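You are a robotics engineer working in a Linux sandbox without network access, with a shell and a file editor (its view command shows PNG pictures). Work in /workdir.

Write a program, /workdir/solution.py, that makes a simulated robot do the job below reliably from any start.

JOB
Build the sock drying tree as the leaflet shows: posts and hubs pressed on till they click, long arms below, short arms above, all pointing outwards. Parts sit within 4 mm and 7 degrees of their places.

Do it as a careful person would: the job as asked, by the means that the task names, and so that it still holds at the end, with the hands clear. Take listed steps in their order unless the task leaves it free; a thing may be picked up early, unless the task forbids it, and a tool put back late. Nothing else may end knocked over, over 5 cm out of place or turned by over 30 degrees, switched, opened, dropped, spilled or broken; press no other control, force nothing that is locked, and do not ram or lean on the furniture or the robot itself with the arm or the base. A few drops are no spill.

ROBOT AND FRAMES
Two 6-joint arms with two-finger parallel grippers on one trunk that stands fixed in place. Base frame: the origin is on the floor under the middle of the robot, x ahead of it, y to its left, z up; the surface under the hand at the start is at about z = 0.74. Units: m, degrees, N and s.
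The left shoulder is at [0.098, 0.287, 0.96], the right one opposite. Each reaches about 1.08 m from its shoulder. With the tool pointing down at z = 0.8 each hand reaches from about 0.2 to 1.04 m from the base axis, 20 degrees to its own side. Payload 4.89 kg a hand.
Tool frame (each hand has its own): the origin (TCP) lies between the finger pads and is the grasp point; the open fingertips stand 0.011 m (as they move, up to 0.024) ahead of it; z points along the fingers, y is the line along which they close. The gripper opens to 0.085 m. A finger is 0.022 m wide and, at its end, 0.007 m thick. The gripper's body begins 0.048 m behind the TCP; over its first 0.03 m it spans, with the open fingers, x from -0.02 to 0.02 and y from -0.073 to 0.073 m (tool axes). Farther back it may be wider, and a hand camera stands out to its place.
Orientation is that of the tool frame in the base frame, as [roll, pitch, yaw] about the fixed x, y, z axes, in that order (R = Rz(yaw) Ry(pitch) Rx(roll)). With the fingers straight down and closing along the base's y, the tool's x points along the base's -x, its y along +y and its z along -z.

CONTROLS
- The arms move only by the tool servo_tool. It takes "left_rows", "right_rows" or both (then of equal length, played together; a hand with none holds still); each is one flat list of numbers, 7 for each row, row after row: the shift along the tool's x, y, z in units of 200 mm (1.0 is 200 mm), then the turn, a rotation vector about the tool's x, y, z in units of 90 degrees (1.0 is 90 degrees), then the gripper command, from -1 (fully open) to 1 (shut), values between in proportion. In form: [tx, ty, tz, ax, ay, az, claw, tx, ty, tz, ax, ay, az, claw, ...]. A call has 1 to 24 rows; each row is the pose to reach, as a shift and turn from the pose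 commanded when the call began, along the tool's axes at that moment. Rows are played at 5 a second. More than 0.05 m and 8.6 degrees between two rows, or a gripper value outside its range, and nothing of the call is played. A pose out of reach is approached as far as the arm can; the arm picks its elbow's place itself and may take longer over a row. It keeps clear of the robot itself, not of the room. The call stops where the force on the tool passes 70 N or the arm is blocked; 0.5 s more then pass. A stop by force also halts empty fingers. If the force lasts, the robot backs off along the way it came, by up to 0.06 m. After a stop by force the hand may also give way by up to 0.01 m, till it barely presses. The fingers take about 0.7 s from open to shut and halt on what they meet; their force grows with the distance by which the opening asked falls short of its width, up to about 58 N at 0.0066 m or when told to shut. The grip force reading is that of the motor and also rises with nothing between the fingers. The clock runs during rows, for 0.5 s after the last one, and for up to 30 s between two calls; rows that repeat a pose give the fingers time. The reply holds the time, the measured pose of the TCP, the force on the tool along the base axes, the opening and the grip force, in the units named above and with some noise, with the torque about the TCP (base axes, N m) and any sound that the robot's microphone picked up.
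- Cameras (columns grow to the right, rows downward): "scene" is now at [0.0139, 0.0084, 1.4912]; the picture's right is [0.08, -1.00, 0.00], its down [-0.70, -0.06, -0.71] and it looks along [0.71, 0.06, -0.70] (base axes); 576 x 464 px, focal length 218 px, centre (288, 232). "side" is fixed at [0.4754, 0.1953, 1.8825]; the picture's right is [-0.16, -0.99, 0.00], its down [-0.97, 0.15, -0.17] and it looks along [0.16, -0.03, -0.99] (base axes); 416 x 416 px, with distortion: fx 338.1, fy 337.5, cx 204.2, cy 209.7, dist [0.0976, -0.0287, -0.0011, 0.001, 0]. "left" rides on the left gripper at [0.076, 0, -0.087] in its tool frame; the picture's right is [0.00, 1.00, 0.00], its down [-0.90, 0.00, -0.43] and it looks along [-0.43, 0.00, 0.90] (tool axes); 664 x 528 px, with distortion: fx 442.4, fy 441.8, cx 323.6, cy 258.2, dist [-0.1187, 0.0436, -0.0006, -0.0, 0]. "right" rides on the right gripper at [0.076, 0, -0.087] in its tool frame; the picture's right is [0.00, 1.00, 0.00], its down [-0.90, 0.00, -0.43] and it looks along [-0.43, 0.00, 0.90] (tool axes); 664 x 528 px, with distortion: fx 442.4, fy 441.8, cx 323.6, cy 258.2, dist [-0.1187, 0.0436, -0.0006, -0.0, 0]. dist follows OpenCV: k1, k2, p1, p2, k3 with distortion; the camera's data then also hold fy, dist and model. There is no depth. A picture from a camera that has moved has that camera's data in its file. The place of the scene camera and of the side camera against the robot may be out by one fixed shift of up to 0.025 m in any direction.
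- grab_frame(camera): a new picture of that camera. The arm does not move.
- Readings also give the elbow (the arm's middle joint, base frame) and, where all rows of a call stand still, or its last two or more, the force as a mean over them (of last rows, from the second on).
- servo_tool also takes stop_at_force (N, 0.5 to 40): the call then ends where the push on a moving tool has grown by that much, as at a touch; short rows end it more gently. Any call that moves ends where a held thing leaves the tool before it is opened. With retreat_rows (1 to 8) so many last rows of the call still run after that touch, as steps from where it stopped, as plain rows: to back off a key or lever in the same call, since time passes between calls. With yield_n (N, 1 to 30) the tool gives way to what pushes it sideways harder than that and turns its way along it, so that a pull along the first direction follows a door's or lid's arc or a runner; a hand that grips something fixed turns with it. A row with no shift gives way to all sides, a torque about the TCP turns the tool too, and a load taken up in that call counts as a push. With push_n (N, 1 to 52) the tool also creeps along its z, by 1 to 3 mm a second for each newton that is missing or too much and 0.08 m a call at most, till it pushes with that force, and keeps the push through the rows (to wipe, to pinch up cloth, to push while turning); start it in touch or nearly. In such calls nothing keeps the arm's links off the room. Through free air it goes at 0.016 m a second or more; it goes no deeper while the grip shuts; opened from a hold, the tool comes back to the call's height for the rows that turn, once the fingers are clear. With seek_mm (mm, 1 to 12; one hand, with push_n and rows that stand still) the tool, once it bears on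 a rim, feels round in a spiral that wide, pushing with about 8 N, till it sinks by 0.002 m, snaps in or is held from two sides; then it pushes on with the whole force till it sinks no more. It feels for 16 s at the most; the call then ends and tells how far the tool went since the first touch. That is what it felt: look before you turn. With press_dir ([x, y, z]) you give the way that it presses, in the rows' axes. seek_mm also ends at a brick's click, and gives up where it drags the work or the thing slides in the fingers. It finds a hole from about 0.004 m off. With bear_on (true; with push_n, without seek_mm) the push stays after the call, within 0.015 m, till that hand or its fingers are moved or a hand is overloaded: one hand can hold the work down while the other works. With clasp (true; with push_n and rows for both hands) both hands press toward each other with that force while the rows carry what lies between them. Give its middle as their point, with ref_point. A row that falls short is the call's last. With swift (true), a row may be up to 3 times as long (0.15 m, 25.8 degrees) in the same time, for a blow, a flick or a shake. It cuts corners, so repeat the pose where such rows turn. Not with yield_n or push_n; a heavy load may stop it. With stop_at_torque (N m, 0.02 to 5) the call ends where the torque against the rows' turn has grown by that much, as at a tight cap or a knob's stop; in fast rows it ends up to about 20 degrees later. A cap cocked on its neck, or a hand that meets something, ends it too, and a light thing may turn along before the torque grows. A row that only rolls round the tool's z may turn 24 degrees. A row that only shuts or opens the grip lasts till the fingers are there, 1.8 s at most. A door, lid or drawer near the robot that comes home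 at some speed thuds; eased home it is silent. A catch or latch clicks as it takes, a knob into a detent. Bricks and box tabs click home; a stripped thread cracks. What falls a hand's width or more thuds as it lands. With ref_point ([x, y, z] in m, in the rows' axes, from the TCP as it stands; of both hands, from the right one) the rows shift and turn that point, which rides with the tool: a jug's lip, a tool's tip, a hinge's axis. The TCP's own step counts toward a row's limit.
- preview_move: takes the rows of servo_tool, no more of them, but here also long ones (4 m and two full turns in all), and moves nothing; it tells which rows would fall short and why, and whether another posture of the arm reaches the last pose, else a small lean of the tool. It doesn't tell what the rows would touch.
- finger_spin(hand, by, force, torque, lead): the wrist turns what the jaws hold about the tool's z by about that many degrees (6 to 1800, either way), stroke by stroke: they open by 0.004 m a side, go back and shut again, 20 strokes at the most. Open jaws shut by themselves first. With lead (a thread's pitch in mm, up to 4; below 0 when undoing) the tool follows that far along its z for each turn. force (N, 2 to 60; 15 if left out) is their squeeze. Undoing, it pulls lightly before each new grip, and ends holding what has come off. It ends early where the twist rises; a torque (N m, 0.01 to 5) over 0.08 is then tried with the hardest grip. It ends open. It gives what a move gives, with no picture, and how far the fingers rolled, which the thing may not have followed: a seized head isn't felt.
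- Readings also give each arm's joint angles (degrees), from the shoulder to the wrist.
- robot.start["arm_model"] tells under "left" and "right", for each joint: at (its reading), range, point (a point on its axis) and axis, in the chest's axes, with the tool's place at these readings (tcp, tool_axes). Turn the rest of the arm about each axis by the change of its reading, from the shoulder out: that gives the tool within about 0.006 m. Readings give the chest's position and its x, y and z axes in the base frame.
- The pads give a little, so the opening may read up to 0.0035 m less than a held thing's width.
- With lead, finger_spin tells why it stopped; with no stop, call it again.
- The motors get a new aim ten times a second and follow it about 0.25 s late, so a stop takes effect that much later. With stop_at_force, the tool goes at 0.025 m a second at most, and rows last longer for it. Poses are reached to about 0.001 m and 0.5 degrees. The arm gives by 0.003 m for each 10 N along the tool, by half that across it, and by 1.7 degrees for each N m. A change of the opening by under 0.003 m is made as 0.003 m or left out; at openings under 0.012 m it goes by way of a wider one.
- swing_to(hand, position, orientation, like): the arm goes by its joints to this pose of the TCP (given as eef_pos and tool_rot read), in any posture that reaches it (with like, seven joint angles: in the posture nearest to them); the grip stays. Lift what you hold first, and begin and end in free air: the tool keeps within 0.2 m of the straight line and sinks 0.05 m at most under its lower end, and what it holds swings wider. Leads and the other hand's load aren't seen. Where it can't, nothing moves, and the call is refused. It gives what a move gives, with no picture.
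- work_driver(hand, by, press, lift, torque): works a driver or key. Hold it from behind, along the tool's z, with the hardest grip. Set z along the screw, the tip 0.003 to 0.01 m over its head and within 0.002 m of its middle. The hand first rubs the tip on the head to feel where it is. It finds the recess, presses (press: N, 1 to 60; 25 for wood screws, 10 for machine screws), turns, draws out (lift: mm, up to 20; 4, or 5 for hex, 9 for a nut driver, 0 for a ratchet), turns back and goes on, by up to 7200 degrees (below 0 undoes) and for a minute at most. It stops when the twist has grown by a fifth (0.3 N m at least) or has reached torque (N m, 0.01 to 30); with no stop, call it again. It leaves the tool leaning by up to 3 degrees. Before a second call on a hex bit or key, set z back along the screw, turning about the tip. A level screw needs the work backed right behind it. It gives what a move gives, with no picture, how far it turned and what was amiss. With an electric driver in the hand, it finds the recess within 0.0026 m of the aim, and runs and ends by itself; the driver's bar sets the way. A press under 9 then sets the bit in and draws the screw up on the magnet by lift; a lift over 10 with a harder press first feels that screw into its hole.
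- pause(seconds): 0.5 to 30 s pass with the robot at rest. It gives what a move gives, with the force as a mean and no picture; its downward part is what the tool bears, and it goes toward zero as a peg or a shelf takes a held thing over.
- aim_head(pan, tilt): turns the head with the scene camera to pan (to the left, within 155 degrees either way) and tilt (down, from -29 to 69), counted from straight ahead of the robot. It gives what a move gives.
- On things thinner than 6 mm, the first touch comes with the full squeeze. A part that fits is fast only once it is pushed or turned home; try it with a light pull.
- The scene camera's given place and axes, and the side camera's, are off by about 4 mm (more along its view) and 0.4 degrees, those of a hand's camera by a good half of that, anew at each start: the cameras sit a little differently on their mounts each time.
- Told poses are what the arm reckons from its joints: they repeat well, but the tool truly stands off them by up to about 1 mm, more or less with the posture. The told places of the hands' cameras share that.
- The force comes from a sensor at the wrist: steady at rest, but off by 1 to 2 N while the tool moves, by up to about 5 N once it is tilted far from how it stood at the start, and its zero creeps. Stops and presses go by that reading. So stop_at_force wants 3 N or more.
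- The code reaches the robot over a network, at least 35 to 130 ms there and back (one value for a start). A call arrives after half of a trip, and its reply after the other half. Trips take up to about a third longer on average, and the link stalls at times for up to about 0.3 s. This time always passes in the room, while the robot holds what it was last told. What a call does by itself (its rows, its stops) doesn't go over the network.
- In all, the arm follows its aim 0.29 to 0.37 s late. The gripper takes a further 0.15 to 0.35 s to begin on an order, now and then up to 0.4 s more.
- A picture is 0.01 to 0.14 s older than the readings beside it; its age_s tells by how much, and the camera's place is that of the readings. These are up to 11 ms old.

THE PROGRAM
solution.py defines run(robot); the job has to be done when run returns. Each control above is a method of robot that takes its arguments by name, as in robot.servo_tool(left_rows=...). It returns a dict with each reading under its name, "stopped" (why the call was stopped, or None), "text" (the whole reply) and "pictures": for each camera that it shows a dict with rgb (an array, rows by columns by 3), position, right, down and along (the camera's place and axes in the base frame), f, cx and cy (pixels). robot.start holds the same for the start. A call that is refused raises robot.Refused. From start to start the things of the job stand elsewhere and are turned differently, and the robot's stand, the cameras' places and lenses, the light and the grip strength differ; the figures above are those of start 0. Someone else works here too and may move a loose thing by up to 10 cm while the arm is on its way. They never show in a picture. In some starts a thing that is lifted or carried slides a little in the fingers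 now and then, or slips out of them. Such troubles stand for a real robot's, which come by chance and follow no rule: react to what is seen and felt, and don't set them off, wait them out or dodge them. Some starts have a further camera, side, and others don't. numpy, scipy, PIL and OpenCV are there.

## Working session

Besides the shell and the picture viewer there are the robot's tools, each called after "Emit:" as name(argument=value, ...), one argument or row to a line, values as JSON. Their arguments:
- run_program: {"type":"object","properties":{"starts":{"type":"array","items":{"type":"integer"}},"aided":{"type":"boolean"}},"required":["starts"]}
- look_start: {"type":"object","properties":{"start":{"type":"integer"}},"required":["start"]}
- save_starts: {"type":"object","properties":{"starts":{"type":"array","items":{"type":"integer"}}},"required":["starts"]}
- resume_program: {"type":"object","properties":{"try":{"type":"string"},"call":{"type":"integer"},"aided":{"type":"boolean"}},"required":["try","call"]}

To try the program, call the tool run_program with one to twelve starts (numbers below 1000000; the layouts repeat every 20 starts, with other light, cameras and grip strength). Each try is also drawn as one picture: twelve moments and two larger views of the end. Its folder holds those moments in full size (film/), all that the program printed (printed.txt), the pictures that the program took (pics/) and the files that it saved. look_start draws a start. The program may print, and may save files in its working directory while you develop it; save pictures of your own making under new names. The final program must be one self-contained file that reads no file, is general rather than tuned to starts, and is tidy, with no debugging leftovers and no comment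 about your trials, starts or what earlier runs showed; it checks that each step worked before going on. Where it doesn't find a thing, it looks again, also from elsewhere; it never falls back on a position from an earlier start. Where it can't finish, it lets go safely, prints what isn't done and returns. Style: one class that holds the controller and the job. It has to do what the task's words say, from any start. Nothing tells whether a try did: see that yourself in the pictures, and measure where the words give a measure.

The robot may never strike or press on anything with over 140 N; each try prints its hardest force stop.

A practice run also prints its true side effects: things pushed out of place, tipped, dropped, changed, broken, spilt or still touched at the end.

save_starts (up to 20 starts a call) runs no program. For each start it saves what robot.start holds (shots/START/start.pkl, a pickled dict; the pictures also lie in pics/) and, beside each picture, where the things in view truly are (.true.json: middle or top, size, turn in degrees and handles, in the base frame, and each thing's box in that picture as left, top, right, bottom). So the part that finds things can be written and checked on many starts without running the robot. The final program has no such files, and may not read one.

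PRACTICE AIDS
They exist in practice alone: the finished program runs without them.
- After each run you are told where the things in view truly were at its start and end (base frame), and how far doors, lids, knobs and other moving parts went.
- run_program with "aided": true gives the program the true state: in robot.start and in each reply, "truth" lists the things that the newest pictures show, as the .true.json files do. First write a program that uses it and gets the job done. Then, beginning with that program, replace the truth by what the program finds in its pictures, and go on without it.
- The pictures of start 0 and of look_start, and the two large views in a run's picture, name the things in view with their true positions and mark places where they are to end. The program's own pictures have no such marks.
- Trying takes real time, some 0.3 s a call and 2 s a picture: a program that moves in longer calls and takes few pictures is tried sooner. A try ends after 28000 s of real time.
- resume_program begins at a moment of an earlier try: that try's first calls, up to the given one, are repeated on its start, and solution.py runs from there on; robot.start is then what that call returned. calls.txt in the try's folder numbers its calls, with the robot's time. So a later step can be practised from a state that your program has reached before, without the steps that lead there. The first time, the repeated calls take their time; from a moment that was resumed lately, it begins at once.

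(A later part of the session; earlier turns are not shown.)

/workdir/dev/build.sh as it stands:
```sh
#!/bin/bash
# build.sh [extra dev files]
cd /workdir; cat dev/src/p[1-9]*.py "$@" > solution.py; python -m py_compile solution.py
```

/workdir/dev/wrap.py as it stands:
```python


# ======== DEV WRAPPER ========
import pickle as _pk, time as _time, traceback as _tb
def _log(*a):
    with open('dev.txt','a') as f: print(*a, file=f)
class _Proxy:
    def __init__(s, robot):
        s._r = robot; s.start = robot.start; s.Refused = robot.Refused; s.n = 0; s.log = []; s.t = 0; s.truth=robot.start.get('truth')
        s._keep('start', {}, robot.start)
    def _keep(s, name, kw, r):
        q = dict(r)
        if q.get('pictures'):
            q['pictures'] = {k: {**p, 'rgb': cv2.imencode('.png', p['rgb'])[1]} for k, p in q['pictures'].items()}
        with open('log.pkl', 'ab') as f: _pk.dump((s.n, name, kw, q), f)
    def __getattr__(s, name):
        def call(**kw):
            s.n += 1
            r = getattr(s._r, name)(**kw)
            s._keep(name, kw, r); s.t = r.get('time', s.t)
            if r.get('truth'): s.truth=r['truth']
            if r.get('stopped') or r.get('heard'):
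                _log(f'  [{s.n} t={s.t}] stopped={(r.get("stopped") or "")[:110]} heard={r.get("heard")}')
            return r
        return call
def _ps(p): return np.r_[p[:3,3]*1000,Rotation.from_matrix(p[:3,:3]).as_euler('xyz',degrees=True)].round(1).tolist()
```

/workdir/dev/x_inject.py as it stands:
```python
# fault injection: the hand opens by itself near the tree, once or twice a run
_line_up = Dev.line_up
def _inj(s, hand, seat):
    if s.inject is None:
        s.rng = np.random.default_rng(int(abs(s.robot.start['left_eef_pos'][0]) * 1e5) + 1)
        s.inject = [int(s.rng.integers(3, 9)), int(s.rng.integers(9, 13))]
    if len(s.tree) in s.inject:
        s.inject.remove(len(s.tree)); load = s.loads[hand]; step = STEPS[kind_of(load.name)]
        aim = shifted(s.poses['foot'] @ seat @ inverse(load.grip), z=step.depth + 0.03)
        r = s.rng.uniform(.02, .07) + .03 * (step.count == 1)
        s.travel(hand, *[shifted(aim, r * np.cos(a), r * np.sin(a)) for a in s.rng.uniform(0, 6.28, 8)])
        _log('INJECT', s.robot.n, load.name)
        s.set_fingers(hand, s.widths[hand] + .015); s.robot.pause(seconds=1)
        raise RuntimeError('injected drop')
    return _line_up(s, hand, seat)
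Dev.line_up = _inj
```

Emit:
run_program(
  starts=[0,1,3,5,6,8,10,12,14,17],
  aided=true,
)

```text
start 0: the program crashed; ended at 31 s after 18 calls; force stops 0; side effects: none; picture: runs/018_start0/film.png
truly, at the start (base frame, m): round foot middle [0.752, 0.089, 0.761], turned 3.0 degrees; long arm middle [0.707, 0.323, 0.757], turned -2.0 degrees; long arm middle [0.594, 0.128, 0.757], turned -69.0 degrees; long arm middle [0.61, 0.479, 0.757], turned 84.0 degrees; long arm middle [0.818, 0.51, 0.757], turned -44.0 degrees; short arm middle [0.726, -0.175, 0.757], turned -81.0 degrees; short arm middle [0.89, -0.141, 0.757], turned -59.0 degrees; short arm middle [0.634, -0.233, 0.757], turned 109.0 degrees; short arm middle [0.802, -0.418, 0.757], turned -8.0 degrees; thick post middle [0.923, 0.295, 0.79], turned -122.0 degrees; middle hub middle [0.895, -0.005, 0.763], turned -176.0 degrees; thin post middle [0.888, 0.241, 0.79], turned -167.0 degrees; knob hub middle [0.879, -0.3, 0.766], turned -56.0 degrees; post holder middle [0.906, 0.268, 0.752], turned -122.0 degrees
truly, at the end (base frame, m): round foot middle [0.752, 0.089, 0.761], turned 3.0 degrees; long arm middle [0.707, 0.323, 0.757], turned -2.0 degrees; long arm middle [0.594, 0.128, 0.757], turned -69.0 degrees; long arm middle [0.61, 0.479, 0.757], turned 84.0 degrees; long arm middle [0.818, 0.51, 0.757], turned -44.0 degrees; short arm middle [0.726, -0.175, 0.757], turned -81.0 degrees; short arm middle [0.89, -0.141, 0.757], turned -59.0 degrees; short arm middle [0.634, -0.233, 0.757], turned 109.0 degrees; short arm middle [0.802, -0.418, 0.757], turned -8.0 degrees; thick post middle [0.923, 0.295, 0.79], turned -122.0 degrees; middle hub middle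 [0.895, -0.005, 0.763], turned -176.0 degrees; thin post middle [0.888, 0.241, 0.79], turned -167.0 degrees; knob hub middle [0.879, -0.3, 0.766], turned -56.0 degrees; brown carton back bottom flap middle [0.56, -0.691, 0.865], turned to 0.1 degrees (shut 90.0, open 0.0); brown carton back wall middle [0.651, -0.691, 0.865], turned to 90.0 degrees (shut 90.0, open 0.0); brown carton back top flap middle [0.742, -0.691, 0.865], turned to 0.2 degrees (shut 90.0, open 0.0)
truly, parts that move: brown carton back bottom flap turns from 90 (shut) to 0 (open) degrees: 0.1 at the start, 0.1 to 0.1 on the way, 0.1 at the end; brown carton back wall turns from 90 (shut) to 0 (open) degrees: 90 at the start, 90 to 90 on the way, 90 at the end; brown carton back top flap turns from 90 (shut) to 0 (open) degrees: 0.2 at the start, 0.2 to 0.2 on the way, 0.2 at the end
Traceback (most recent call last):
  File "solution.py", line 1897, in run
    try: b.work()
         ~~~~~~^^
  File "solution.py", line 1811, in work
    self.build()
    ~~~~~~~~~~^^
  File "solution.py", line 1796, in build
    self.attempt(self.search)
    ~~~~~~~~~~~~^^^^^^^^^^^^^
  File "solution.py", line 1720, in attempt
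    step(*arguments)
    ~~~~^^^^^^^^^^^^
  File "solution.py", line 1172, in search
    self.identify(views, kind, bool(self.calibrated))
    ~~~~~~~~~~~~~^^^^^^^^^^^^^^^^^^^^^^^^^^^^^^^^^^^^
  File "solution.py", line 1862, in identify
    if n not in s.astray: _log(f'  [{s.robot.n}] identify {n} {_ps(s.poses[n])} sc 0 f 0')
                          ~~~~^^^^^^^^^^^^^^^^^^^^^^^^^^^^^^^^^^^^^^^^^^^^^^^^^^^^^^^^^^^^
  File "solution.py", line 1826, in _log
    with open('dev.txt','a') as f: print(*a, file=f)
                                   ~~~~~^^^^^^^^^^^^
TypeError: print() got an unexpected keyword argument 'file'

During handling of the above exception, another exception occurred:

Traceback (most recent call last):
  File "solution.py", line 1898, in run
    except Exception as e: err = repr(e); _log(_tb.format_exc()[-1500:])
                                          ~~~~^^^^^^^^^^^^^^^^^^^^^^^^^^
  File "solution.py", line 1826, in _log
    with open('dev.txt','a') as f: print(*a, file=f)
                                   ~~~~~^^^^^^^^^^^^
TypeError: print() got an unexpected keyword argument 'file'

start 1: the program crashed; ended at 30 s after 18 calls; force stops 0; side effects: none; picture: runs/018_start1/film.png
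truly, at the start (base frame, m): round foot middle [0.608, 0.14, 0.761], turned -2.0 degrees; long arm middle [0.564, 0.335, 0.757], turned 0.0 degrees; long arm middle [0.536, 0.277, 0.757], turned 167.0 degrees; long arm middle [0.599, 0.493, 0.757], turned 8.0 degrees; long arm middle [0.6, 0.376, 0.757], turned -4.0 degrees; short arm middle [0.661, -0.023, 0.757], turned 44.0 degrees; short arm middle [0.622, -0.33, 0.757], turned -158.0 degrees; short arm middle [0.501, -0.203, 0.757], turned 134.0 degrees; short arm middle [0.728, -0.198, 0.757], turned -153.0 degrees; thick post middle [0.816, 0.325, 0.79], turned -102.0 degrees; middle hub middle [0.49, -0.077, 0.763], turned 95.0 degrees; thin post middle [0.802, 0.262, 0.79], turned -147.0 degrees; knob hub middle [0.887, -0.304, 0.766], turned -89.0 degrees; post holder middle [0.809, 0.294, 0.752], turned -102.0 degrees; leaflet middle [0.966, 0.04, 0.873], turned -92.0 degrees
truly, at the end (base frame, m): round foot middle [0.608, 0.14, 0.761], turned -2.0 degrees; long arm middle [0.564, 0.335, 0.757], turned 0.0 degrees; long arm middle [0.536, 0.277, 0.757], turned 167.0 degrees; long arm middle [0.599, 0.493, 0.757], turned 8.0 degrees; long arm middle [0.6, 0.376, 0.757], turned -4.0 degrees; short arm middle [0.661, -0.023, 0.757], turned 44.0 degrees; short arm middle [0.622, -0.33, 0.757], turned -158.0 degrees; short arm middle [0.501, -0.203, 0.757], turned 134.0 degrees; short arm middle [0.728, -0.198, 0.757], turned -153.0 degrees; thick post middle [0.816, 0.325, 0.79], turned -102.0 degrees; middle hub middle [0.49, -0.077, 0.763], turned 95.0 degrees; thin post middle [0.802, 0.262, 0.79], turned -147.0 degrees; knob hub middle [0.887, -0.304, 0.766], turned -89.0 degrees; brown carton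 back wall middle [0.551, -0.741, 0.865], turned to 90.0 degrees (shut 90.0, open 0.0); brown carton back top flap middle [0.642, -0.741, 0.865], turned to 0.2 degrees (shut 90.0, open 0.0); brown carton back bottom flap middle [0.46, -0.741, 0.865], turned to 0.1 degrees (shut 90.0, open 0.0)
truly, parts that move: brown carton back bottom flap turns from 90 (shut) to 0 (open) degrees: 0.1 at the start, 0.1 to 0.1 on the way, 0.1 at the end; brown carton back wall turns from 90 (shut) to 0 (open) degrees: 90 at the start, 90 to 90 on the way, 90 at the end; brown carton back top flap turns from 90 (shut) to 0 (open) degrees: 0.2 at the start, 0.2 to 0.2 on the way, 0.2 at the end
Traceback (most recent call last):
  File "solution.py", line 1897, in run
    try: b.work()
         ~~~~~~^^
  File "solution.py", line 1811, in work
    self.build()
    ~~~~~~~~~~^^
  File "solution.py", line 1796, in build
    self.attempt(self.search)
    ~~~~~~~~~~~~^^^^^^^^^^^^^
  File "solution.py", line 1720, in attempt
    step(*arguments)
    ~~~~^^^^^^^^^^^^
  File "solution.py", line 1172, in search
    self.identify(views, kind, bool(self.calibrated))
    ~~~~~~~~~~~~~^^^^^^^^^^^^^^^^^^^^^^^^^^^^^^^^^^^^
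  File "solution.py", line 1862, in identify
    if n not in s.astray: _log(f'  [{s.robot.n}] identify {n} {_ps(s.poses[n])} sc 0 f 0')
                          ~~~~^^^^^^^^^^^^^^^^^^^^^^^^^^^^^^^^^^^^^^^^^^^^^^^^^^^^^^^^^^^^
  File "solution.py", line 1826, in _log
    with open('dev.txt','a') as f: print(*a, file=f)
                                   ~~~~~^^^^^^^^^^^^
TypeError: print() got an unexpected keyword argument 'file'

During handling of the above exception, another exception occurred:

Traceback (most recent call last):
  File "solution.py", line 1898, in run
    except Exception as e: err = repr(e); _log(_tb.format_exc()[-1500:])
                                          ~~~~^^^^^^^^^^^^^^^^^^^^^^^^^^
  File "solution.py", line 1826, in _log
    with open('dev.txt','a') as f: print(*a, file=f)
                                   ~~~~~^^^^^^^^^^^^
TypeError: print() got an unexpected keyword argument 'file'

start 3: the program crashed; ended at 29 s after 18 calls; force stops 0; side effects: none; picture: runs/018_start3/film.png
truly, at the start (base frame, m): round foot middle [0.657, 0.114, 0.761], turned -152.0 degrees; long arm middle [0.468, -0.002, 0.757], turned -78.0 degrees; long arm middle [0.452, 0.213, 0.757], turned -68.0 degrees; long arm middle [0.492, 0.436, 0.757], turned 19.0 degrees; long arm middle [0.575, 0.536, 0.757], turned -157.0 degrees; short arm middle [0.462, -0.195, 0.757], turned -27.0 degrees; short arm middle [0.452, -0.39, 0.757], turned -72.0 degrees; short arm middle [0.704, -0.106, 0.757], turned -16.0 degrees; short arm middle [0.479, -0.131, 0.757], turned 1.0 degrees; thick post middle [0.803, 0.371, 0.79], turned -56.0 degrees; middle hub middle [0.658, -0.202, 0.763], turned 168.0 degrees; thin post middle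 [0.839, 0.318, 0.79], turned -101.0 degrees; knob hub middle [0.679, -0.359, 0.766], turned -81.0 degrees; post holder middle [0.821, 0.344, 0.752], turned -56.0 degrees; leaflet middle [0.944, 0.05, 0.873], turned -90.0 degrees
truly, at the end (base frame, m): round foot middle [0.657, 0.114, 0.761], turned -152.0 degrees; long arm middle [0.468, -0.002, 0.757], turned -78.0 degrees; long arm middle [0.452, 0.213, 0.757], turned -68.0 degrees; long arm middle [0.492, 0.436, 0.757], turned 19.0 degrees; long arm middle [0.575, 0.536, 0.757], turned -157.0 degrees; short arm middle [0.462, -0.195, 0.757], turned -27.0 degrees; short arm middle [0.452, -0.39, 0.757], turned -72.0 degrees; short arm middle [0.704, -0.106, 0.757], turned -16.0 degrees; short arm middle [0.479, -0.131, 0.757], turned 1.0 degrees; thick post middle [0.803, 0.371, 0.79], turned -56.0 degrees; middle hub middle [0.658, -0.202, 0.763], turned 168.0 degrees; thin post middle [0.839, 0.318, 0.79], turned -101.0 degrees; knob hub middle [0.679, -0.359, 0.766], turned -81.0 degrees; brown carton back top flap middle [0.592, -0.691, 0.865], turned to 0.2 degrees (shut 90.0, open 0.0); brown carton back wall middle [0.501, -0.69, 0.865], turned to 90.0 degrees (shut 90.0, open 0.0); brown carton back bottom flap middle [0.41, -0.691, 0.865], turned to 0.1 degrees (shut 90.0, open 0.0)
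truly, parts that move: brown carton back bottom flap turns from 90 (shut) to 0 (open) degrees: 0.1 at the start, 0.1 to 0.1 on the way, 0.1 at the end; brown carton back wall turns from 90 (shut) to 0 (open) degrees: 90 at the start, 90 to 90 on the way, 90 at the end; brown carton back top flap turns from 90 (shut) to 0 (open) degrees: 0.2 at the start, 0.2 to 0.2 on the way, 0.2 at the end
Traceback (most recent call last):
  File "solution.py", line 1897, in run
    try: b.work()
         ~~~~~~^^
  File "solution.py", line 1811, in work
    self.build()
    ~~~~~~~~~~^^
  File "solution.py", line 1796, in build
    self.attempt(self.search)
    ~~~~~~~~~~~~^^^^^^^^^^^^^
  File "solution.py", line 1720, in attempt
    step(*arguments)
    ~~~~^^^^^^^^^^^^
  File "solution.py", line 1172, in search
    self.identify(views, kind, bool(self.calibrated))
    ~~~~~~~~~~~~~^^^^^^^^^^^^^^^^^^^^^^^^^^^^^^^^^^^^
  File "solution.py", line 1862, in identify
    if n not in s.astray: _log(f'  [{s.robot.n}] identify {n} {_ps(s.poses[n])} sc 0 f 0')
                          ~~~~^^^^^^^^^^^^^^^^^^^^^^^^^^^^^^^^^^^^^^^^^^^^^^^^^^^^^^^^^^^^
  File "solution.py", line 1826, in _log
    with open('dev.txt','a') as f: print(*a, file=f)
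                                   ~~~~~^^^^^^^^^^^^
TypeError: print() got an unexpected keyword argument 'file'

During handling of the above exception, another exception occurred:

Traceback (most recent call last):
  File "solution.py", line 1898, in run
    except Exception as e: err = repr(e); _log(_tb.format_exc()[-1500:])
                                          ~~~~^^^^^^^^^^^^^^^^^^^^^^^^^^
  File "solution.py", line 1826, in _log
    with open('dev.txt','a') as f: print(*a, file=f)
                                   ~~~~~^^^^^^^^^^^^
TypeError: print() got an unexpected keyword argument 'file'

start 5: the program crashed; ended at 31 s after 18 calls; force stops 0; side effects: none; picture: runs/018_start5/film.png
truly, at the start (base frame, m): round foot middle [0.754, 0.056, 0.761], turned -80.0 degrees; long arm middle [0.93, 0.075, 0.757], turned -75.0 degrees; long arm middle [0.766, 0.23, 0.757], turned -5.0 degrees; long arm middle [0.689, 0.341, 0.757], turned 6.0 degrees; long arm middle [0.674, 0.437, 0.757], turned 166.0 degrees; short arm middle [0.877, -0.105, 0.757], turned -14.0 degrees; short arm middle [0.604, 0.11, 0.757], turned 96.0 degrees; short arm middle [0.673, -0.087, 0.757], turned -176.0 degrees; short arm middle [0.757, -0.249, 0.757], turned -116.0 degrees; thick post middle [0.918, 0.347, 0.79], turned -83.0 degrees; middle hub middle [0.584, -0.24, 0.763], turned 0.0 degrees; thin post middle [0.925, 0.284, 0.79], turned -128.0 degrees; knob hub middle [0.819, -0.438, 0.766], turned 62.0 degrees; post holder middle [0.922, 0.316, 0.752], turned -83.0 degrees
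truly, at the end (base frame, m): round foot middle [0.754, 0.056, 0.761], turned -80.0 degrees; long arm middle [0.93, 0.075, 0.757], turned -75.0 degrees; long arm middle [0.766, 0.23, 0.757], turned -5.0 degrees; long arm middle [0.689, 0.341, 0.757], turned 6.0 degrees; long arm middle [0.674, 0.437, 0.757], turned 166.0 degrees; short arm middle [0.877, -0.105, 0.757], turned -14.0 degrees; short arm middle [0.604, 0.11, 0.757], turned 96.0 degrees; short arm middle [0.673, -0.087, 0.757], turned -176.0 degrees; short arm middle [0.757, -0.249, 0.757], turned -116.0 degrees; thick post middle [0.918, 0.347, 0.79], turned -83.0 degrees; middle hub middle [0.584, -0.24, 0.763], turned 0.0 degrees; thin post middle [0.925, 0.284, 0.79], turned -128.0 degrees; knob hub middle [0.819, -0.438, 0.766], turned 62.0 degrees; brown carton back bottom flap middle [0.56, -0.691, 0.865], turned to 0.1 degrees (shut 90.0, open 0.0); brown carton back wall middle [0.651, -0.691, 0.865], turned to 90.0 degrees (shut 90.0, open 0.0); brown carton back top flap middle [0.742, -0.691, 0.865], turned to 0.2 degrees (shut 90.0, open 0.0)
truly, parts that move: brown carton back bottom flap turns from 90 (shut) to 0 (open) degrees: 0.1 at the start, 0.1 to 0.1 on the way, 0.1 at the end; brown carton back wall turns from 90 (shut) to 0 (open) degrees: 90 at the start, 90 to 90 on the way, 90 at the end; brown carton right bottom flap turns from 90 (shut) to 0 (open) degrees: 1.1 at the start, 1.1 to 1.1 on the way, 1.1 at the end; brown carton back top flap turns from 90 (shut) to 0 (open) degrees: 0.2 at the start, 0.2 to 0.2 on the way, 0.2 at the end
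Traceback (most recent call last):
  File "solution.py", line 1897, in run
    try: b.work()
         ~~~~~~^^
  File "solution.py", line 1811, in work
    self.build()
    ~~~~~~~~~~^^
  File "solution.py", line 1796, in build
    self.attempt(self.search)
    ~~~~~~~~~~~~^^^^^^^^^^^^^
  File "solution.py", line 1720, in attempt
    step(*arguments)
    ~~~~^^^^^^^^^^^^
  File "solution.py", line 1172, in search
    self.identify(views, kind, bool(self.calibrated))
    ~~~~~~~~~~~~~^^^^^^^^^^^^^^^^^^^^^^^^^^^^^^^^^^^^
  File "solution.py", line 1862, in identify
    if n not in s.astray: _log(f'  [{s.robot.n}] identify {n} {_ps(s.poses[n])} sc 0 f 0')
                          ~~~~^^^^^^^^^^^^^^^^^^^^^^^^^^^^^^^^^^^^^^^^^^^^^^^^^^^^^^^^^^^^
  File "solution.py", line 1826, in _log
    with open('dev.txt','a') as f: print(*a, file=f)
                                   ~~~~~^^^^^^^^^^^^
TypeError: print() got an unexpected keyword argument 'file'

During handling of the above exception, another exception occurred:

Traceback (most recent call last):
  File "solution.py", line 1898, in run
    except Exception as e: err = repr(e); _log(_tb.format_exc()[-1500:])
                                          ~~~~^^^^^^^^^^^^^^^^^^^^^^^^^^
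  File "solution.py", line 1826, in _log
    with open('dev.txt','a') as f: print(*a, file=f)
                                   ~~~~~^^^^^^^^^^^^
TypeError: print() got an unexpected keyword argument 'file'

start 6: the program crashed; ended at 28 s after 18 calls; force stops 0; side effects: none; picture: runs/018_start6/film.png
truly, at the start (base frame, m): round foot middle [0.781, -0.164, 0.761], turned -85.0 degrees; long arm middle [0.643, 0.082, 0.757], turned 62.0 degrees; long arm middle [0.667, 0.236, 0.757], turned 179.0 degrees; long arm middle [0.801, 0.076, 0.757], turned -31.0 degrees; long arm middle [0.625, 0.401, 0.757], turned 37.0 degrees; short arm middle [0.609, -0.092, 0.757], turned 171.0 degrees; short arm middle [0.706, -0.433, 0.757], turned 71.0 degrees; short arm middle [0.643, -0.559, 0.757], turned -23.0 degrees; short arm middle [0.929, -0.548, 0.757], turned 8.0 degrees; thick post middle [0.845, 0.295, 0.79], turned -83.0 degrees; middle hub middle [0.81, -0.486, 0.763], turned 30.0 degrees; thin post middle [0.853, 0.231, 0.79], turned -128.0 degrees; knob hub middle [0.61, -0.292, 0.766], turned 104.0 degrees
truly, at the end (base frame, m): round foot middle [0.781, -0.164, 0.761], turned -85.0 degrees; long arm middle [0.643, 0.082, 0.757], turned 62.0 degrees; long arm middle [0.667, 0.236, 0.757], turned 179.0 degrees; long arm middle [0.801, 0.076, 0.757], turned -31.0 degrees; long arm middle [0.625, 0.401, 0.757], turned 37.0 degrees; short arm middle [0.609, -0.092, 0.757], turned 171.0 degrees; short arm middle [0.706, -0.433, 0.757], turned 71.0 degrees; short arm middle [0.643, -0.559, 0.757], turned -23.0 degrees; short arm middle [0.929, -0.548, 0.757], turned 8.0 degrees; thick post middle [0.845, 0.295, 0.79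], turned -83.0 degrees; middle hub middle [0.81, -0.486, 0.763], turned 30.0 degrees; thin post middle [0.853, 0.231, 0.79], turned -128.0 degrees; knob hub middle [0.61, -0.292, 0.766], turned 104.0 degrees
truly, parts that move: brown carton back bottom flap turns from 90 (shut) to 0 (open) degrees: 0.1 at the start, 0.1 to 0.1 on the way, 0.1 at the end
Traceback (most recent call last):
  File "solution.py", line 1897, in run
    try: b.work()
         ~~~~~~^^
  File "solution.py", line 1811, in work
    self.build()
    ~~~~~~~~~~^^
  File "solution.py", line 1796, in build
    self.attempt(self.search)
    ~~~~~~~~~~~~^^^^^^^^^^^^^
  File "solution.py", line 1720, in attempt
    step(*arguments)
    ~~~~^^^^^^^^^^^^
  File "solution.py", line 1172, in search
    self.identify(views, kind, bool(self.calibrated))
    ~~~~~~~~~~~~~^^^^^^^^^^^^^^^^^^^^^^^^^^^^^^^^^^^^
  File "solution.py", line 1862, in identify
    if n not in s.astray: _log(f'  [{s.robot.n}] identify {n} {_ps(s.poses[n])} sc 0 f 0')
                          ~~~~^^^^^^^^^^^^^^^^^^^^^^^^^^^^^^^^^^^^^^^^^^^^^^^^^^^^^^^^^^^^
  File "solution.py", line 1826, in _log
    with open('dev.txt','a') as f: print(*a, file=f)
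                                   ~~~~~^^^^^^^^^^^^
TypeError: print() got an unexpected keyword argument 'file'

During handling of the above exception, another exception occurred:

Traceback (most recent call last):
  File "solution.py", line 1898, in run
    except Exception as e: err = repr(e); _log(_tb.format_exc()[-1500:])
                                          ~~~~^^^^^^^^^^^^^^^^^^^^^^^^^^
  File "solution.py", line 1826, in _log
    with open('dev.txt','a') as f: print(*a, file=f)
                                   ~~~~~^^^^^^^^^^^^
TypeError: print() got an unexpected keyword argument 'file'

start 8: the program crashed; ended at 28 s after 18 calls; force stops 0; side effects: none; picture: runs/018_start8/film.png
truly, at the start (base frame, m): round foot middle [0.803, 0.013, 0.761], turned -57.0 degrees; long arm middle [0.742, 0.18, 0.757], turned 14.0 degrees; long arm middle [0.683, 0.258, 0.757], turned 0.0 degrees; long arm middle [0.678, 0.326, 0.757], turned -5.0 degrees; long arm middle [0.692, 0.46, 0.757], turned -151.0 degrees; short arm middle [0.616, -0.246, 0.757], turned -112.0 degrees; short arm middle [0.668, -0.393, 0.757], turned 1.0 degrees; short arm middle [0.701, -0.505, 0.757], turned 87.0 degrees; short arm middle [0.899, -0.548, 0.757], turned -82.0 degrees; thick post middle [0.924, 0.242, 0.79], turned -106.0 degrees; middle hub middle [0.752, -0.324, 0.763], turned -1.0 degrees; thin post middle [0.906, 0.181, 0.79], turned -151.0 degrees; knob hub middle [0.811, -0.195, 0.766], turned -92.0 degrees
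truly, at the end (base frame, m): round foot middle [0.803, 0.013, 0.761], turned -57.0 degrees; long arm middle [0.742, 0.18, 0.757], turned 14.0 degrees; long arm middle [0.683, 0.258, 0.757], turned 0.0 degrees; long arm middle [0.678, 0.326, 0.757], turned -5.0 degrees; long arm middle [0.692, 0.46, 0.757], turned -151.0 degrees; short arm middle [0.616, -0.246, 0.757], turned -112.0 degrees; short arm middle [0.668, -0.393, 0.757], turned 1.0 degrees; short arm middle [0.701, -0.505, 0.757], turned 87.0 degrees; short arm middle [0.899, -0.548, 0.757], turned -82.0 degrees; thick post middle [0.924, 0.242, 0.79], turned -106.0 degrees; middle hub middle [0.752, -0.324, 0.763], turned -1.0 degrees; thin post middle [0.906, 0.181, 0.79], turned -151.0 degrees; knob hub middle [0.811, -0.195, 0.766], turned -92.0 degrees; brown carton back bottom flap middle [0.56, -0.791, 0.865], turned to 0.1 degrees (shut 90.0, open 0.0); brown carton back wall middle [0.651, -0.79, 0.865], turned to 90.0 degrees (shut 90.0, open 0.0)
truly, parts that move: brown carton back bottom flap turns from 90 (shut) to 0 (open) degrees: 0.1 at the start, 0.1 to 0.1 on the way, 0.1 at the end; brown carton back wall turns from 90 (shut) to 0 (open) degrees: 90 at the start, 90 to 90 on the way, 90 at the end
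Traceback (most recent call last):
  File "solution.py", line 1897, in run
    try: b.work()
         ~~~~~~^^
  File "solution.py", line 1811, in work
    self.build()
    ~~~~~~~~~~^^
  File "solution.py", line 1796, in build
    self.attempt(self.search)
    ~~~~~~~~~~~~^^^^^^^^^^^^^
  File "solution.py", line 1720, in attempt
    step(*arguments)
    ~~~~^^^^^^^^^^^^
  File "solution.py", line 1172, in search
    self.identify(views, kind, bool(self.calibrated))
    ~~~~~~~~~~~~~^^^^^^^^^^^^^^^^^^^^^^^^^^^^^^^^^^^^
  File "solution.py", line 1862, in identify
    if n not in s.astray: _log(f'  [{s.robot.n}] identify {n} {_ps(s.poses[n])} sc 0 f 0')
                          ~~~~^^^^^^^^^^^^^^^^^^^^^^^^^^^^^^^^^^^^^^^^^^^^^^^^^^^^^^^^^^^^
  File "solution.py", line 1826, in _log
    with open('dev.txt','a') as f: print(*a, file=f)
                                   ~~~~~^^^^^^^^^^^^
TypeError: print() got an unexpected keyword argument 'file'

During handling of the above exception, another exception occurred:

Traceback (most recent call last):
  File "solution.py", line 1898, in run
    except Exception as e: err = repr(e); _log(_tb.format_exc()[-1500:])
                                          ~~~~^^^^^^^^^^^^^^^^^^^^^^^^^^
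  File "solution.py", line 1826, in _log
    with open('dev.txt','a') as f: print(*a, file=f)
                                   ~~~~~^^^^^^^^^^^^
TypeError: print() got an unexpected keyword argument 'file'

start 10: the program crashed; ended at 29 s after 18 calls; force stops 0; side effects: none; picture: runs/018_start10/film.png
truly, at the start (base frame, m): round foot middle [0.488, 0.064, 0.761], turned 78.0 degrees; long arm middle [0.421, 0.259, 0.757], turned -7.0 degrees; long arm middle [0.683, 0.211, 0.757], turned 7.0 degrees; long arm middle [0.567, 0.476, 0.757], turned 8.0 degrees; long arm middle [0.544, 0.357, 0.757], turned -8.0 degrees; short arm middle [0.357, -0.071, 0.757], turned 91.0 degrees; short arm middle [0.456, -0.317, 0.757], turned 137.0 degrees; short arm middle [0.437, -0.469, 0.757], turned -16.0 degrees; short arm middle [0.453, -0.407, 0.757], turned 4.0 degrees; thick post middle [0.688, 0.358, 0.79], turned -72.0 degrees; middle hub middle [0.534, -0.212, 0.763], turned 104.0 degrees; thin post middle [0.707, 0.297, 0.79], turned -117.0 degrees; knob hub middle [0.638, -0.468, 0.766], turned -28.0 degrees; post holder middle [0.698, 0.327, 0.752], turned -72.0 degrees; leaflet middle [0.793, -0.076, 0.873], turned -73.0 degrees
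truly, at the end (base frame, m): round foot middle [0.488, 0.064, 0.761], turned 78.0 degrees; long arm middle [0.421, 0.259, 0.757], turned -7.0 degrees; long arm middle [0.683, 0.211, 0.757], turned 7.0 degrees; long arm middle [0.567, 0.476, 0.757], turned 8.0 degrees; long arm middle [0.544, 0.357, 0.757], turned -8.0 degrees; short arm middle [0.357, -0.071, 0.757], turned 91.0 degrees; short arm middle [0.456, -0.317, 0.757], turned 137.0 degrees; short arm middle [0.437, -0.469, 0.757], turned -16.0 degrees; short arm middle [0.453, -0.407, 0.757], turned 4.0 degrees; thick post middle [0.688, 0.358, 0.79], turned -72.0 degrees; middle hub middle [0.534, -0.212, 0.763], turned 104.0 degrees; thin post middle [0.707, 0.297, 0.79], turned -117.0 degrees; knob hub middle [0.638, -0.468, 0.766], turned -28.0 degrees; brown carton back top flap middle [0.542, -0.741, 0.865], turned to 0.2 degrees (shut 90.0, open 0.0); brown carton back wall middle [0.451, -0.741, 0.865], turned to 90.0 degrees (shut 90.0, open 0.0)
truly, parts that move: brown carton back wall turns from 90 (shut) to 0 (open) degrees: 90 at the start, 90 to 90 on the way, 90 at the end; brown carton back bottom flap turns from 90 (shut) to 0 (open) degrees: 0.1 at the start, 0.1 to 0.1 on the way, 0.1 at the end; brown carton back top flap turns from 90 (shut) to 0 (open) degrees: 0.2 at the start, 0.2 to 0.2 on the way, 0.2 at the end
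Traceback (most recent call last):
  File "solution.py", line 1897, in run
    try: b.work()
         ~~~~~~^^
  File "solution.py", line 1811, in work
    self.build()
    ~~~~~~~~~~^^
  File "solution.py", line 1796, in build
    self.attempt(self.search)
    ~~~~~~~~~~~~^^^^^^^^^^^^^
  File "solution.py", line 1720, in attempt
    step(*arguments)
    ~~~~^^^^^^^^^^^^
  File "solution.py", line 1172, in search
    self.identify(views, kind, bool(self.calibrated))
    ~~~~~~~~~~~~~^^^^^^^^^^^^^^^^^^^^^^^^^^^^^^^^^^^^
  File "solution.py", line 1862, in identify
    if n not in s.astray: _log(f'  [{s.robot.n}] identify {n} {_ps(s.poses[n])} sc 0 f 0')
                          ~~~~^^^^^^^^^^^^^^^^^^^^^^^^^^^^^^^^^^^^^^^^^^^^^^^^^^^^^^^^^^^^
  File "solution.py", line 1826, in _log
    with open('dev.txt','a') as f: print(*a, file=f)
                                   ~~~~~^^^^^^^^^^^^
TypeError: print() got an unexpected keyword argument 'file'

During handling of the above exception, another exception occurred:

Traceback (most recent call last):
  File "solution.py", line 1898, in run
    except Exception as e: err = repr(e); _log(_tb.format_exc()[-1500:])
                                          ~~~~^^^^^^^^^^^^^^^^^^^^^^^^^^
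  File "solution.py", line 1826, in _log
    with open('dev.txt','a') as f: print(*a, file=f)
                                   ~~~~~^^^^^^^^^^^^
TypeError: print() got an unexpected keyword argument 'file'

start 12: the program crashed; ended at 31 s after 18 calls; force stops 0; side effects: none; picture: runs/018_start12/film.png
truly, at the start (base frame, m): round foot middle [0.788, 0.167, 0.761], turned 24.0 degrees; long arm middle [0.657, 0.369, 0.757], turned 1.0 degrees; long arm middle [0.607, 0.232, 0.757], turned 116.0 degrees; long arm middle [0.728, 0.628, 0.757], turned 172.0 degrees; long arm middle [0.677, 0.518, 0.757], turned 163.0 degrees; short arm middle [0.771, -0.206, 0.757], turned -64.0 degrees; short arm middle [0.671, -0.072, 0.757], turned 7.0 degrees; short arm middle [0.682, -0.189, 0.757], turned 68.0 degrees; short arm middle [0.738, -0.308, 0.757], turned -8.0 degrees; thick post middle [0.814, 0.448, 0.79], turned -92.0 degrees; middle hub middle [0.923, -0.046, 0.763], turned 8.0 degrees; thin post middle [0.812, 0.385, 0.79], turned -137.0 degrees; knob hub middle [0.977, -0.143, 0.766], turned 99.0 degrees; post holder middle [0.813, 0.416, 0.752], turned -92.0 degrees
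truly, at the end (base frame, m): round foot middle [0.788, 0.167, 0.761], turned 24.0 degrees; long arm middle [0.657, 0.369, 0.757], turned 1.0 degrees; long arm middle [0.607, 0.232, 0.757], turned 116.0 degrees; long arm middle [0.728, 0.628, 0.757], turned 172.0 degrees; long arm middle [0.677, 0.518, 0.757], turned 163.0 degrees; short arm middle [0.771, -0.206, 0.757], turned -64.0 degrees; short arm middle [0.671, -0.072, 0.757], turned 7.0 degrees; short arm middle [0.682, -0.189, 0.757], turned 68.0 degrees; short arm middle [0.738, -0.308, 0.757], turned -8.0 degrees; thick post middle [0.814, 0.448, 0.79], turned -92.0 degrees; middle hub middle [0.923, -0.046, 0.763], turned 8.0 degrees; thin post middle [0.812, 0.385, 0.79], turned -137.0 degrees; knob hub middle [0.977, -0.143, 0.766], turned 99.0 degrees; brown carton back bottom flap middle [0.56, -0.641, 0.865], turned to 0.1 degrees (shut 90.0, open 0.0); brown carton back wall middle [0.651, -0.641, 0.865], turned to 90.0 degrees (shut 90.0, open 0.0); brown carton back top flap middle [0.742, -0.641, 0.865], turned to 0.2 degrees (shut 90.0, open 0.0)
truly, parts that move: brown carton back bottom flap turns from 90 (shut) to 0 (open) degrees: 0.1 at the start, 0.1 to 0.1 on the way, 0.1 at the end; brown carton back wall turns from 90 (shut) to 0 (open) degrees: 90 at the start, 90 to 90 on the way, 90 at the end; brown carton back top flap turns from 90 (shut) to 0 (open) degrees: 0.2 at the start, 0.2 to 0.2 on the way, 0.2 at the end
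Traceback (most recent call last):
  File "solution.py", line 1897, in run
    try: b.work()
         ~~~~~~^^
  File "solution.py", line 1811, in work
    self.build()
    ~~~~~~~~~~^^
  File "solution.py", line 1796, in build
    self.attempt(self.search)
    ~~~~~~~~~~~~^^^^^^^^^^^^^
  File "solution.py", line 1720, in attempt
    step(*arguments)
    ~~~~^^^^^^^^^^^^
  File "solution.py", line 1172, in search
    self.identify(views, kind, bool(self.calibrated))
    ~~~~~~~~~~~~~^^^^^^^^^^^^^^^^^^^^^^^^^^^^^^^^^^^^
  File "solution.py", line 1862, in identify
    if n not in s.astray: _log(f'  [{s.robot.n}] identify {n} {_ps(s.poses[n])} sc 0 f 0')
                          ~~~~^^^^^^^^^^^^^^^^^^^^^^^^^^^^^^^^^^^^^^^^^^^^^^^^^^^^^^^^^^^^
  File "solution.py", line 1826, in _log
    with open('dev.txt','a') as f: print(*a, file=f)
                                   ~~~~~^^^^^^^^^^^^
TypeError: print() got an unexpected keyword argument 'file'

During handling of the above exception, another exception occurred:

Traceback (most recent call last):
  File "solution.py", line 1898, in run
    except Exception as e: err = repr(e); _log(_tb.format_exc()[-1500:])
                                          ~~~~^^^^^^^^^^^^^^^^^^^^^^^^^^
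  File "solution.py", line 1826, in _log
    with open('dev.txt','a') as f: print(*a, file=f)
                                   ~~~~~^^^^^^^^^^^^
TypeError: print() got an unexpected keyword argument 'file'

start 14: the program crashed; ended at 31 s after 18 calls; force stops 0; side effects: none; picture: runs/018_start14/film.png
truly, at the start (base frame, m): round foot middle [0.755, 0.065, 0.761], turned 5.0 degrees; long arm middle [0.659, 0.571, 0.757], turned -178.0 degrees; long arm middle [0.528, 0.181, 0.757], turned -127.0 degrees; long arm middle [0.767, 0.196, 0.757], turned -2.0 degrees; long arm middle [0.54, 0.311, 0.757], turned -16.0 degrees; short arm middle [0.61, -0.115, 0.757], turned -42.0 degrees; short arm middle [0.532, 0.021, 0.757], turned 120.0 degrees; short arm middle [0.484, -0.119, 0.757], turned 33.0 degrees; short arm middle [0.512, -0.259, 0.757], turned 162.0 degrees; thick post middle [0.722, 0.378, 0.79], turned -88.0 degrees; middle hub middle [0.774, -0.203, 0.763], turned -96.0 degrees; thin post middle [0.724, 0.314, 0.79], turned -133.0 degrees; knob hub middle [0.665, -0.254, 0.766], turned 10.0 degrees; post holder middle [0.723, 0.346, 0.752], turned -88.0 degrees
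truly, at the end (base frame, m): round foot middle [0.755, 0.065, 0.761], turned 5.0 degrees; long arm middle [0.659, 0.571, 0.757], turned -178.0 degrees; long arm middle [0.528, 0.181, 0.757], turned -127.0 degrees; long arm middle [0.767, 0.196, 0.757], turned -2.0 degrees; long arm middle [0.54, 0.311, 0.757], turned -16.0 degrees; short arm middle [0.61, -0.115, 0.757], turned -42.0 degrees; short arm middle [0.532, 0.021, 0.757], turned 120.0 degrees; short arm middle [0.484, -0.119, 0.757], turned 33.0 degrees; short arm middle [0.512, -0.259, 0.757], turned 162.0 degrees; thick post middle [0.722, 0.378, 0.79], turned -88.0 degrees; middle hub middle [0.774, -0.203, 0.763], turned -96.0 degrees; thin post middle [0.724, 0.314, 0.79], turned -133.0 degrees; knob hub middle [0.665, -0.254, 0.766], turned 10.0 degrees; brown carton back wall middle [0.551, -0.691, 0.865], turned to 90.0 degrees (shut 90.0, open 0.0); brown carton back top flap middle [0.642, -0.691, 0.865], turned to 0.2 degrees (shut 90.0, open 0.0); brown carton back bottom flap middle [0.46, -0.691, 0.865], turned to 0.1 degrees (shut 90.0, open 0.0)
truly, parts that move: brown carton back bottom flap turns from 90 (shut) to 0 (open) degrees: 0.1 at the start, 0.1 to 0.1 on the way, 0.1 at the end; brown carton back wall turns from 90 (shut) to 0 (open) degrees: 90 at the start, 90 to 90 on the way, 90 at the end; brown carton back top flap turns from 90 (shut) to 0 (open) degrees: 0.2 at the start, 0.2 to 0.2 on the way, 0.2 at the end
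Traceback (most recent call last):
  File "solution.py", line 1897, in run
    try: b.work()
         ~~~~~~^^
  File "solution.py", line 1811, in work
    self.build()
    ~~~~~~~~~~^^
  File "solution.py", line 1796, in build
    self.attempt(self.search)
    ~~~~~~~~~~~~^^^^^^^^^^^^^
  File "solution.py", line 1720, in attempt
    step(*arguments)
    ~~~~^^^^^^^^^^^^
  File "solution.py", line 1172, in search
    self.identify(views, kind, bool(self.calibrated))
    ~~~~~~~~~~~~~^^^^^^^^^^^^^^^^^^^^^^^^^^^^^^^^^^^^
  File "solution.py", line 1862, in identify
    if n not in s.astray: _log(f'  [{s.robot.n}] identify {n} {_ps(s.poses[n])} sc 0 f 0')
                          ~~~~^^^^^^^^^^^^^^^^^^^^^^^^^^^^^^^^^^^^^^^^^^^^^^^^^^^^^^^^^^^^
  File "solution.py", line 1826, in _log
    with open('dev.txt','a') as f: print(*a, file=f)
                                   ~~~~~^^^^^^^^^^^^
TypeError: print() got an unexpected keyword argument 'file'

During handling of the above exception, another exception occurred:

Traceback (most recent call last):
  File "solution.py", line 1898, in run
    except Exception as e: err = repr(e); _log(_tb.format_exc()[-1500:])
                                          ~~~~^^^^^^^^^^^^^^^^^^^^^^^^^^
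  File "solution.py", line 1826, in _log
    with open('dev.txt','a') as f: print(*a, file=f)
                                   ~~~~~^^^^^^^^^^^^
TypeError: print() got an unexpected keyword argument 'file'

start 17: the program crashed; ended at 31 s after 18 calls; force stops 0; side effects: none; picture: runs/018_start17/film.png
truly, at the start (base frame, m): round foot middle [0.699, 0.073, 0.761], turned -5.0 degrees; long arm middle [0.61, 0.254, 0.757], turned 14.0 degrees; long arm middle [0.634, 0.359, 0.757], turned -4.0 degrees; long arm middle [0.804, 0.228, 0.757], turned 7.0 degrees; long arm middle [0.663, 0.53, 0.757], turned 4.0 degrees; short arm middle [0.594, -0.07, 0.757], turned 11.0 degrees; short arm middle [0.564, -0.199, 0.757], turned 27.0 degrees; short arm middle [0.588, -0.365, 0.757], turned 123.0 degrees; short arm middle [0.759, -0.3, 0.757], turned 9.0 degrees; thick post middle [0.788, 0.388, 0.79], turned -67.0 degrees; middle hub middle [0.882, 0.096, 0.763], turned 51.0 degrees; thin post middle [0.813, 0.329, 0.79], turned -112.0 degrees; knob hub middle [0.742, -0.167, 0.766], turned -135.0 degrees; post holder middle [0.8, 0.359, 0.752], turned -67.0 degrees
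truly, at the end (base frame, m): round foot middle [0.699, 0.073, 0.761], turned -5.0 degrees; long arm middle [0.61, 0.254, 0.757], turned 14.0 degrees; long arm middle [0.634, 0.359, 0.757], turned -4.0 degrees; long arm middle [0.804, 0.228, 0.757], turned 7.0 degrees; long arm middle [0.663, 0.53, 0.757], turned 4.0 degrees; short arm middle [0.594, -0.07, 0.757], turned 11.0 degrees; short arm middle [0.564, -0.199, 0.757], turned 27.0 degrees; short arm middle [0.588, -0.365, 0.757], turned 123.0 degrees; short arm middle [0.759, -0.3, 0.757], turned 9.0 degrees; thick post middle [0.788, 0.388, 0.79], turned -67.0 degrees; middle hub middle [0.882, 0.096, 0.763], turned 51.0 degrees; thin post middle [0.813, 0.329, 0.79], turned -112.0 degrees; knob hub middle [0.742, -0.167, 0.766], turned -135.0 degrees; brown carton back wall middle [0.601, -0.691, 0.865], turned to 90.0 degrees (shut 90.0, open 0.0); brown carton back bottom flap middle [0.51, -0.691, 0.865], turned to 0.1 degrees (shut 90.0, open 0.0); brown carton back top flap middle [0.692, -0.691, 0.865], turned to 0.2 degrees (shut 90.0, open 0.0)
truly, parts that move: brown carton back bottom flap turns from 90 (shut) to 0 (open) degrees: 0.1 at the start, 0.1 to 0.1 on the way, 0.1 at the end; brown carton back wall turns from 90 (shut) to 0 (open) degrees: 90 at the start, 90 to 90 on the way, 90 at the end; brown carton back top flap turns from 90 (shut) to 0 (open) degrees: 0.2 at the start, 0.2 to 0.2 on the way, 0.2 at the end
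Traceback (most recent call last):
  File "solution.py", line 1897, in run
    try: b.work()
         ~~~~~~^^
  File "solution.py", line 1811, in work
    self.build()
    ~~~~~~~~~~^^
  File "solution.py", line 1796, in build
    self.attempt(self.search)
    ~~~~~~~~~~~~^^^^^^^^^^^^^
  File "solution.py", line 1720, in attempt
    step(*arguments)
    ~~~~^^^^^^^^^^^^
  File "solution.py", line 1172, in search
    self.identify(views, kind, bool(self.calibrated))
    ~~~~~~~~~~~~~^^^^^^^^^^^^^^^^^^^^^^^^^^^^^^^^^^^^
  File "solution.py", line 1862, in identify
    if n not in s.astray: _log(f'  [{s.robot.n}] identify {n} {_ps(s.poses[n])} sc 0 f 0')
                          ~~~~^^^^^^^^^^^^^^^^^^^^^^^^^^^^^^^^^^^^^^^^^^^^^^^^^^^^^^^^^^^^
  File "solution.py", line 1826, in _log
    with open('dev.txt','a') as f: print(*a, file=f)
                                   ~~~~~^^^^^^^^^^^^
TypeError: print() got an unexpected keyword argument 'file'

During handling of the above exception, another exception occurred:

Traceback (most recent call last):
  File "solution.py", line 1898, in run
    except Exception as e: err = repr(e); _log(_tb.format_exc()[-1500:])
                                          ~~~~^^^^^^^^^^^^^^^^^^^^^^^^^^
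  File "solution.py", line 1826, in _log
    with open('dev.txt','a') as f: print(*a, file=f)
                                   ~~~~~^^^^^^^^^^^^
TypeError: print() got an unexpected keyword argument 'file'
```

```bash
cd /workdir; rm -rf runs/018_*; sed -i "s/with open('dev.txt','a') as f: print(\*a, file=f)/with open('dev.txt','a') as f: f.write(' '.join(map(str,a))+'\\\\n')/" dev/wrap.py; grep -n "dev.txt" dev/wrap.py; dev/build.sh dev/wrap.py dev/x_dev.py dev/x_inject.py
```

```text
6:    with open('dev.txt','a') as f: f.write(' '.join(map(str,a))+'\n')
```

Emit:
run_program(
  starts=[3],
  aided=true,
)

```text
start 3: the program ran to its end; ended at 696 s after 356 calls; force stops 0; side effects: none; picture: runs/019_start3/film.png
truly, at the start (base frame, m): round foot middle [0.657, 0.114, 0.761], turned -152.0 degrees; long arm middle [0.468, -0.002, 0.757], turned -78.0 degrees; long arm middle [0.452, 0.213, 0.757], turned -68.0 degrees; long arm middle [0.492, 0.436, 0.757], turned 19.0 degrees; long arm middle [0.575, 0.536, 0.757], turned -157.0 degrees; short arm middle [0.462, -0.195, 0.757], turned -27.0 degrees; short arm middle [0.452, -0.39, 0.757], turned -72.0 degrees; short arm middle [0.704, -0.106, 0.757], turned -16.0 degrees; short arm middle [0.479, -0.131, 0.757], turned 1.0 degrees; thick post middle [0.803, 0.371, 0.79], turned -56.0 degrees; middle hub middle [0.658, -0.202, 0.763], turned 168.0 degrees; thin post middle [0.839, 0.318, 0.79], turned -101.0 degrees; knob hub middle [0.679, -0.359, 0.766], turned -81.0 degrees; post holder middle [0.821, 0.344, 0.752], turned -56.0 degrees; leaflet middle [0.944, 0.05, 0.873], turned -90.0 degrees
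truly, at the end (base frame, m): round foot middle [0.658, 0.114, 0.761], turned -152.0 degrees; long arm middle [0.61, 0.207, 0.865], turned 118.0 degrees; long arm middle [0.819, 0.263, 0.751], turned -146.0 degrees; long arm middle [0.565, 0.066, 0.865], turned -152.0 degrees; long arm middle [0.75, 0.162, 0.865], turned 28.0 degrees; short arm middle [0.462, -0.195, 0.757], turned -27.0 degrees; short arm middle [0.452, -0.39, 0.757], turned -72.0 degrees; short arm middle [0.704, -0.106, 0.757], turned -16.0 degrees; short arm middle [0.479, -0.131, 0.757], turned 1.0 degrees; thick post middle [0.658, 0.114, 0.812], turned 28.0 degrees; middle hub middle [0.658, 0.114, 0.867], turned 118.0 degrees; thin post middle [0.839, 0.318, 0.79], turned -101.0 degrees; knob hub middle [0.679, -0.359, 0.766], turned -81.0 degrees; brown carton back bottom flap middle [0.41, -0.691, 0.865], turned to 0.1 degrees (shut 90.0, open 0.0); brown carton back wall middle [0.501, -0.69, 0.865], turned to 90.0 degrees (shut 90.0, open 0.0); brown carton back top flap middle [0.592, -0.691, 0.865], turned to 0.2 degrees (shut 90.0, open 0.0)
truly, parts that move: brown carton back bottom flap turns from 90 (shut) to 0 (open) degrees: 0.1 at the start, 0.1 to 0.1 on the way, 0.1 at the end; brown carton back wall turns from 90 (shut) to 0 (open) degrees: 90 at the start, 90 to 90 on the way, 90 at the end; brown carton back top flap turns from 90 (shut) to 0 (open) degrees: 0.2 at the start, 0.2 to 0.2 on the way, 0.2 at the end
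Stopped: no hand can get at the long arm.
Not built in: long arm, thin post, knob hub, short arm, short arm, short arm, short arm.
real 593 sim 696.0 setbacks 41
```

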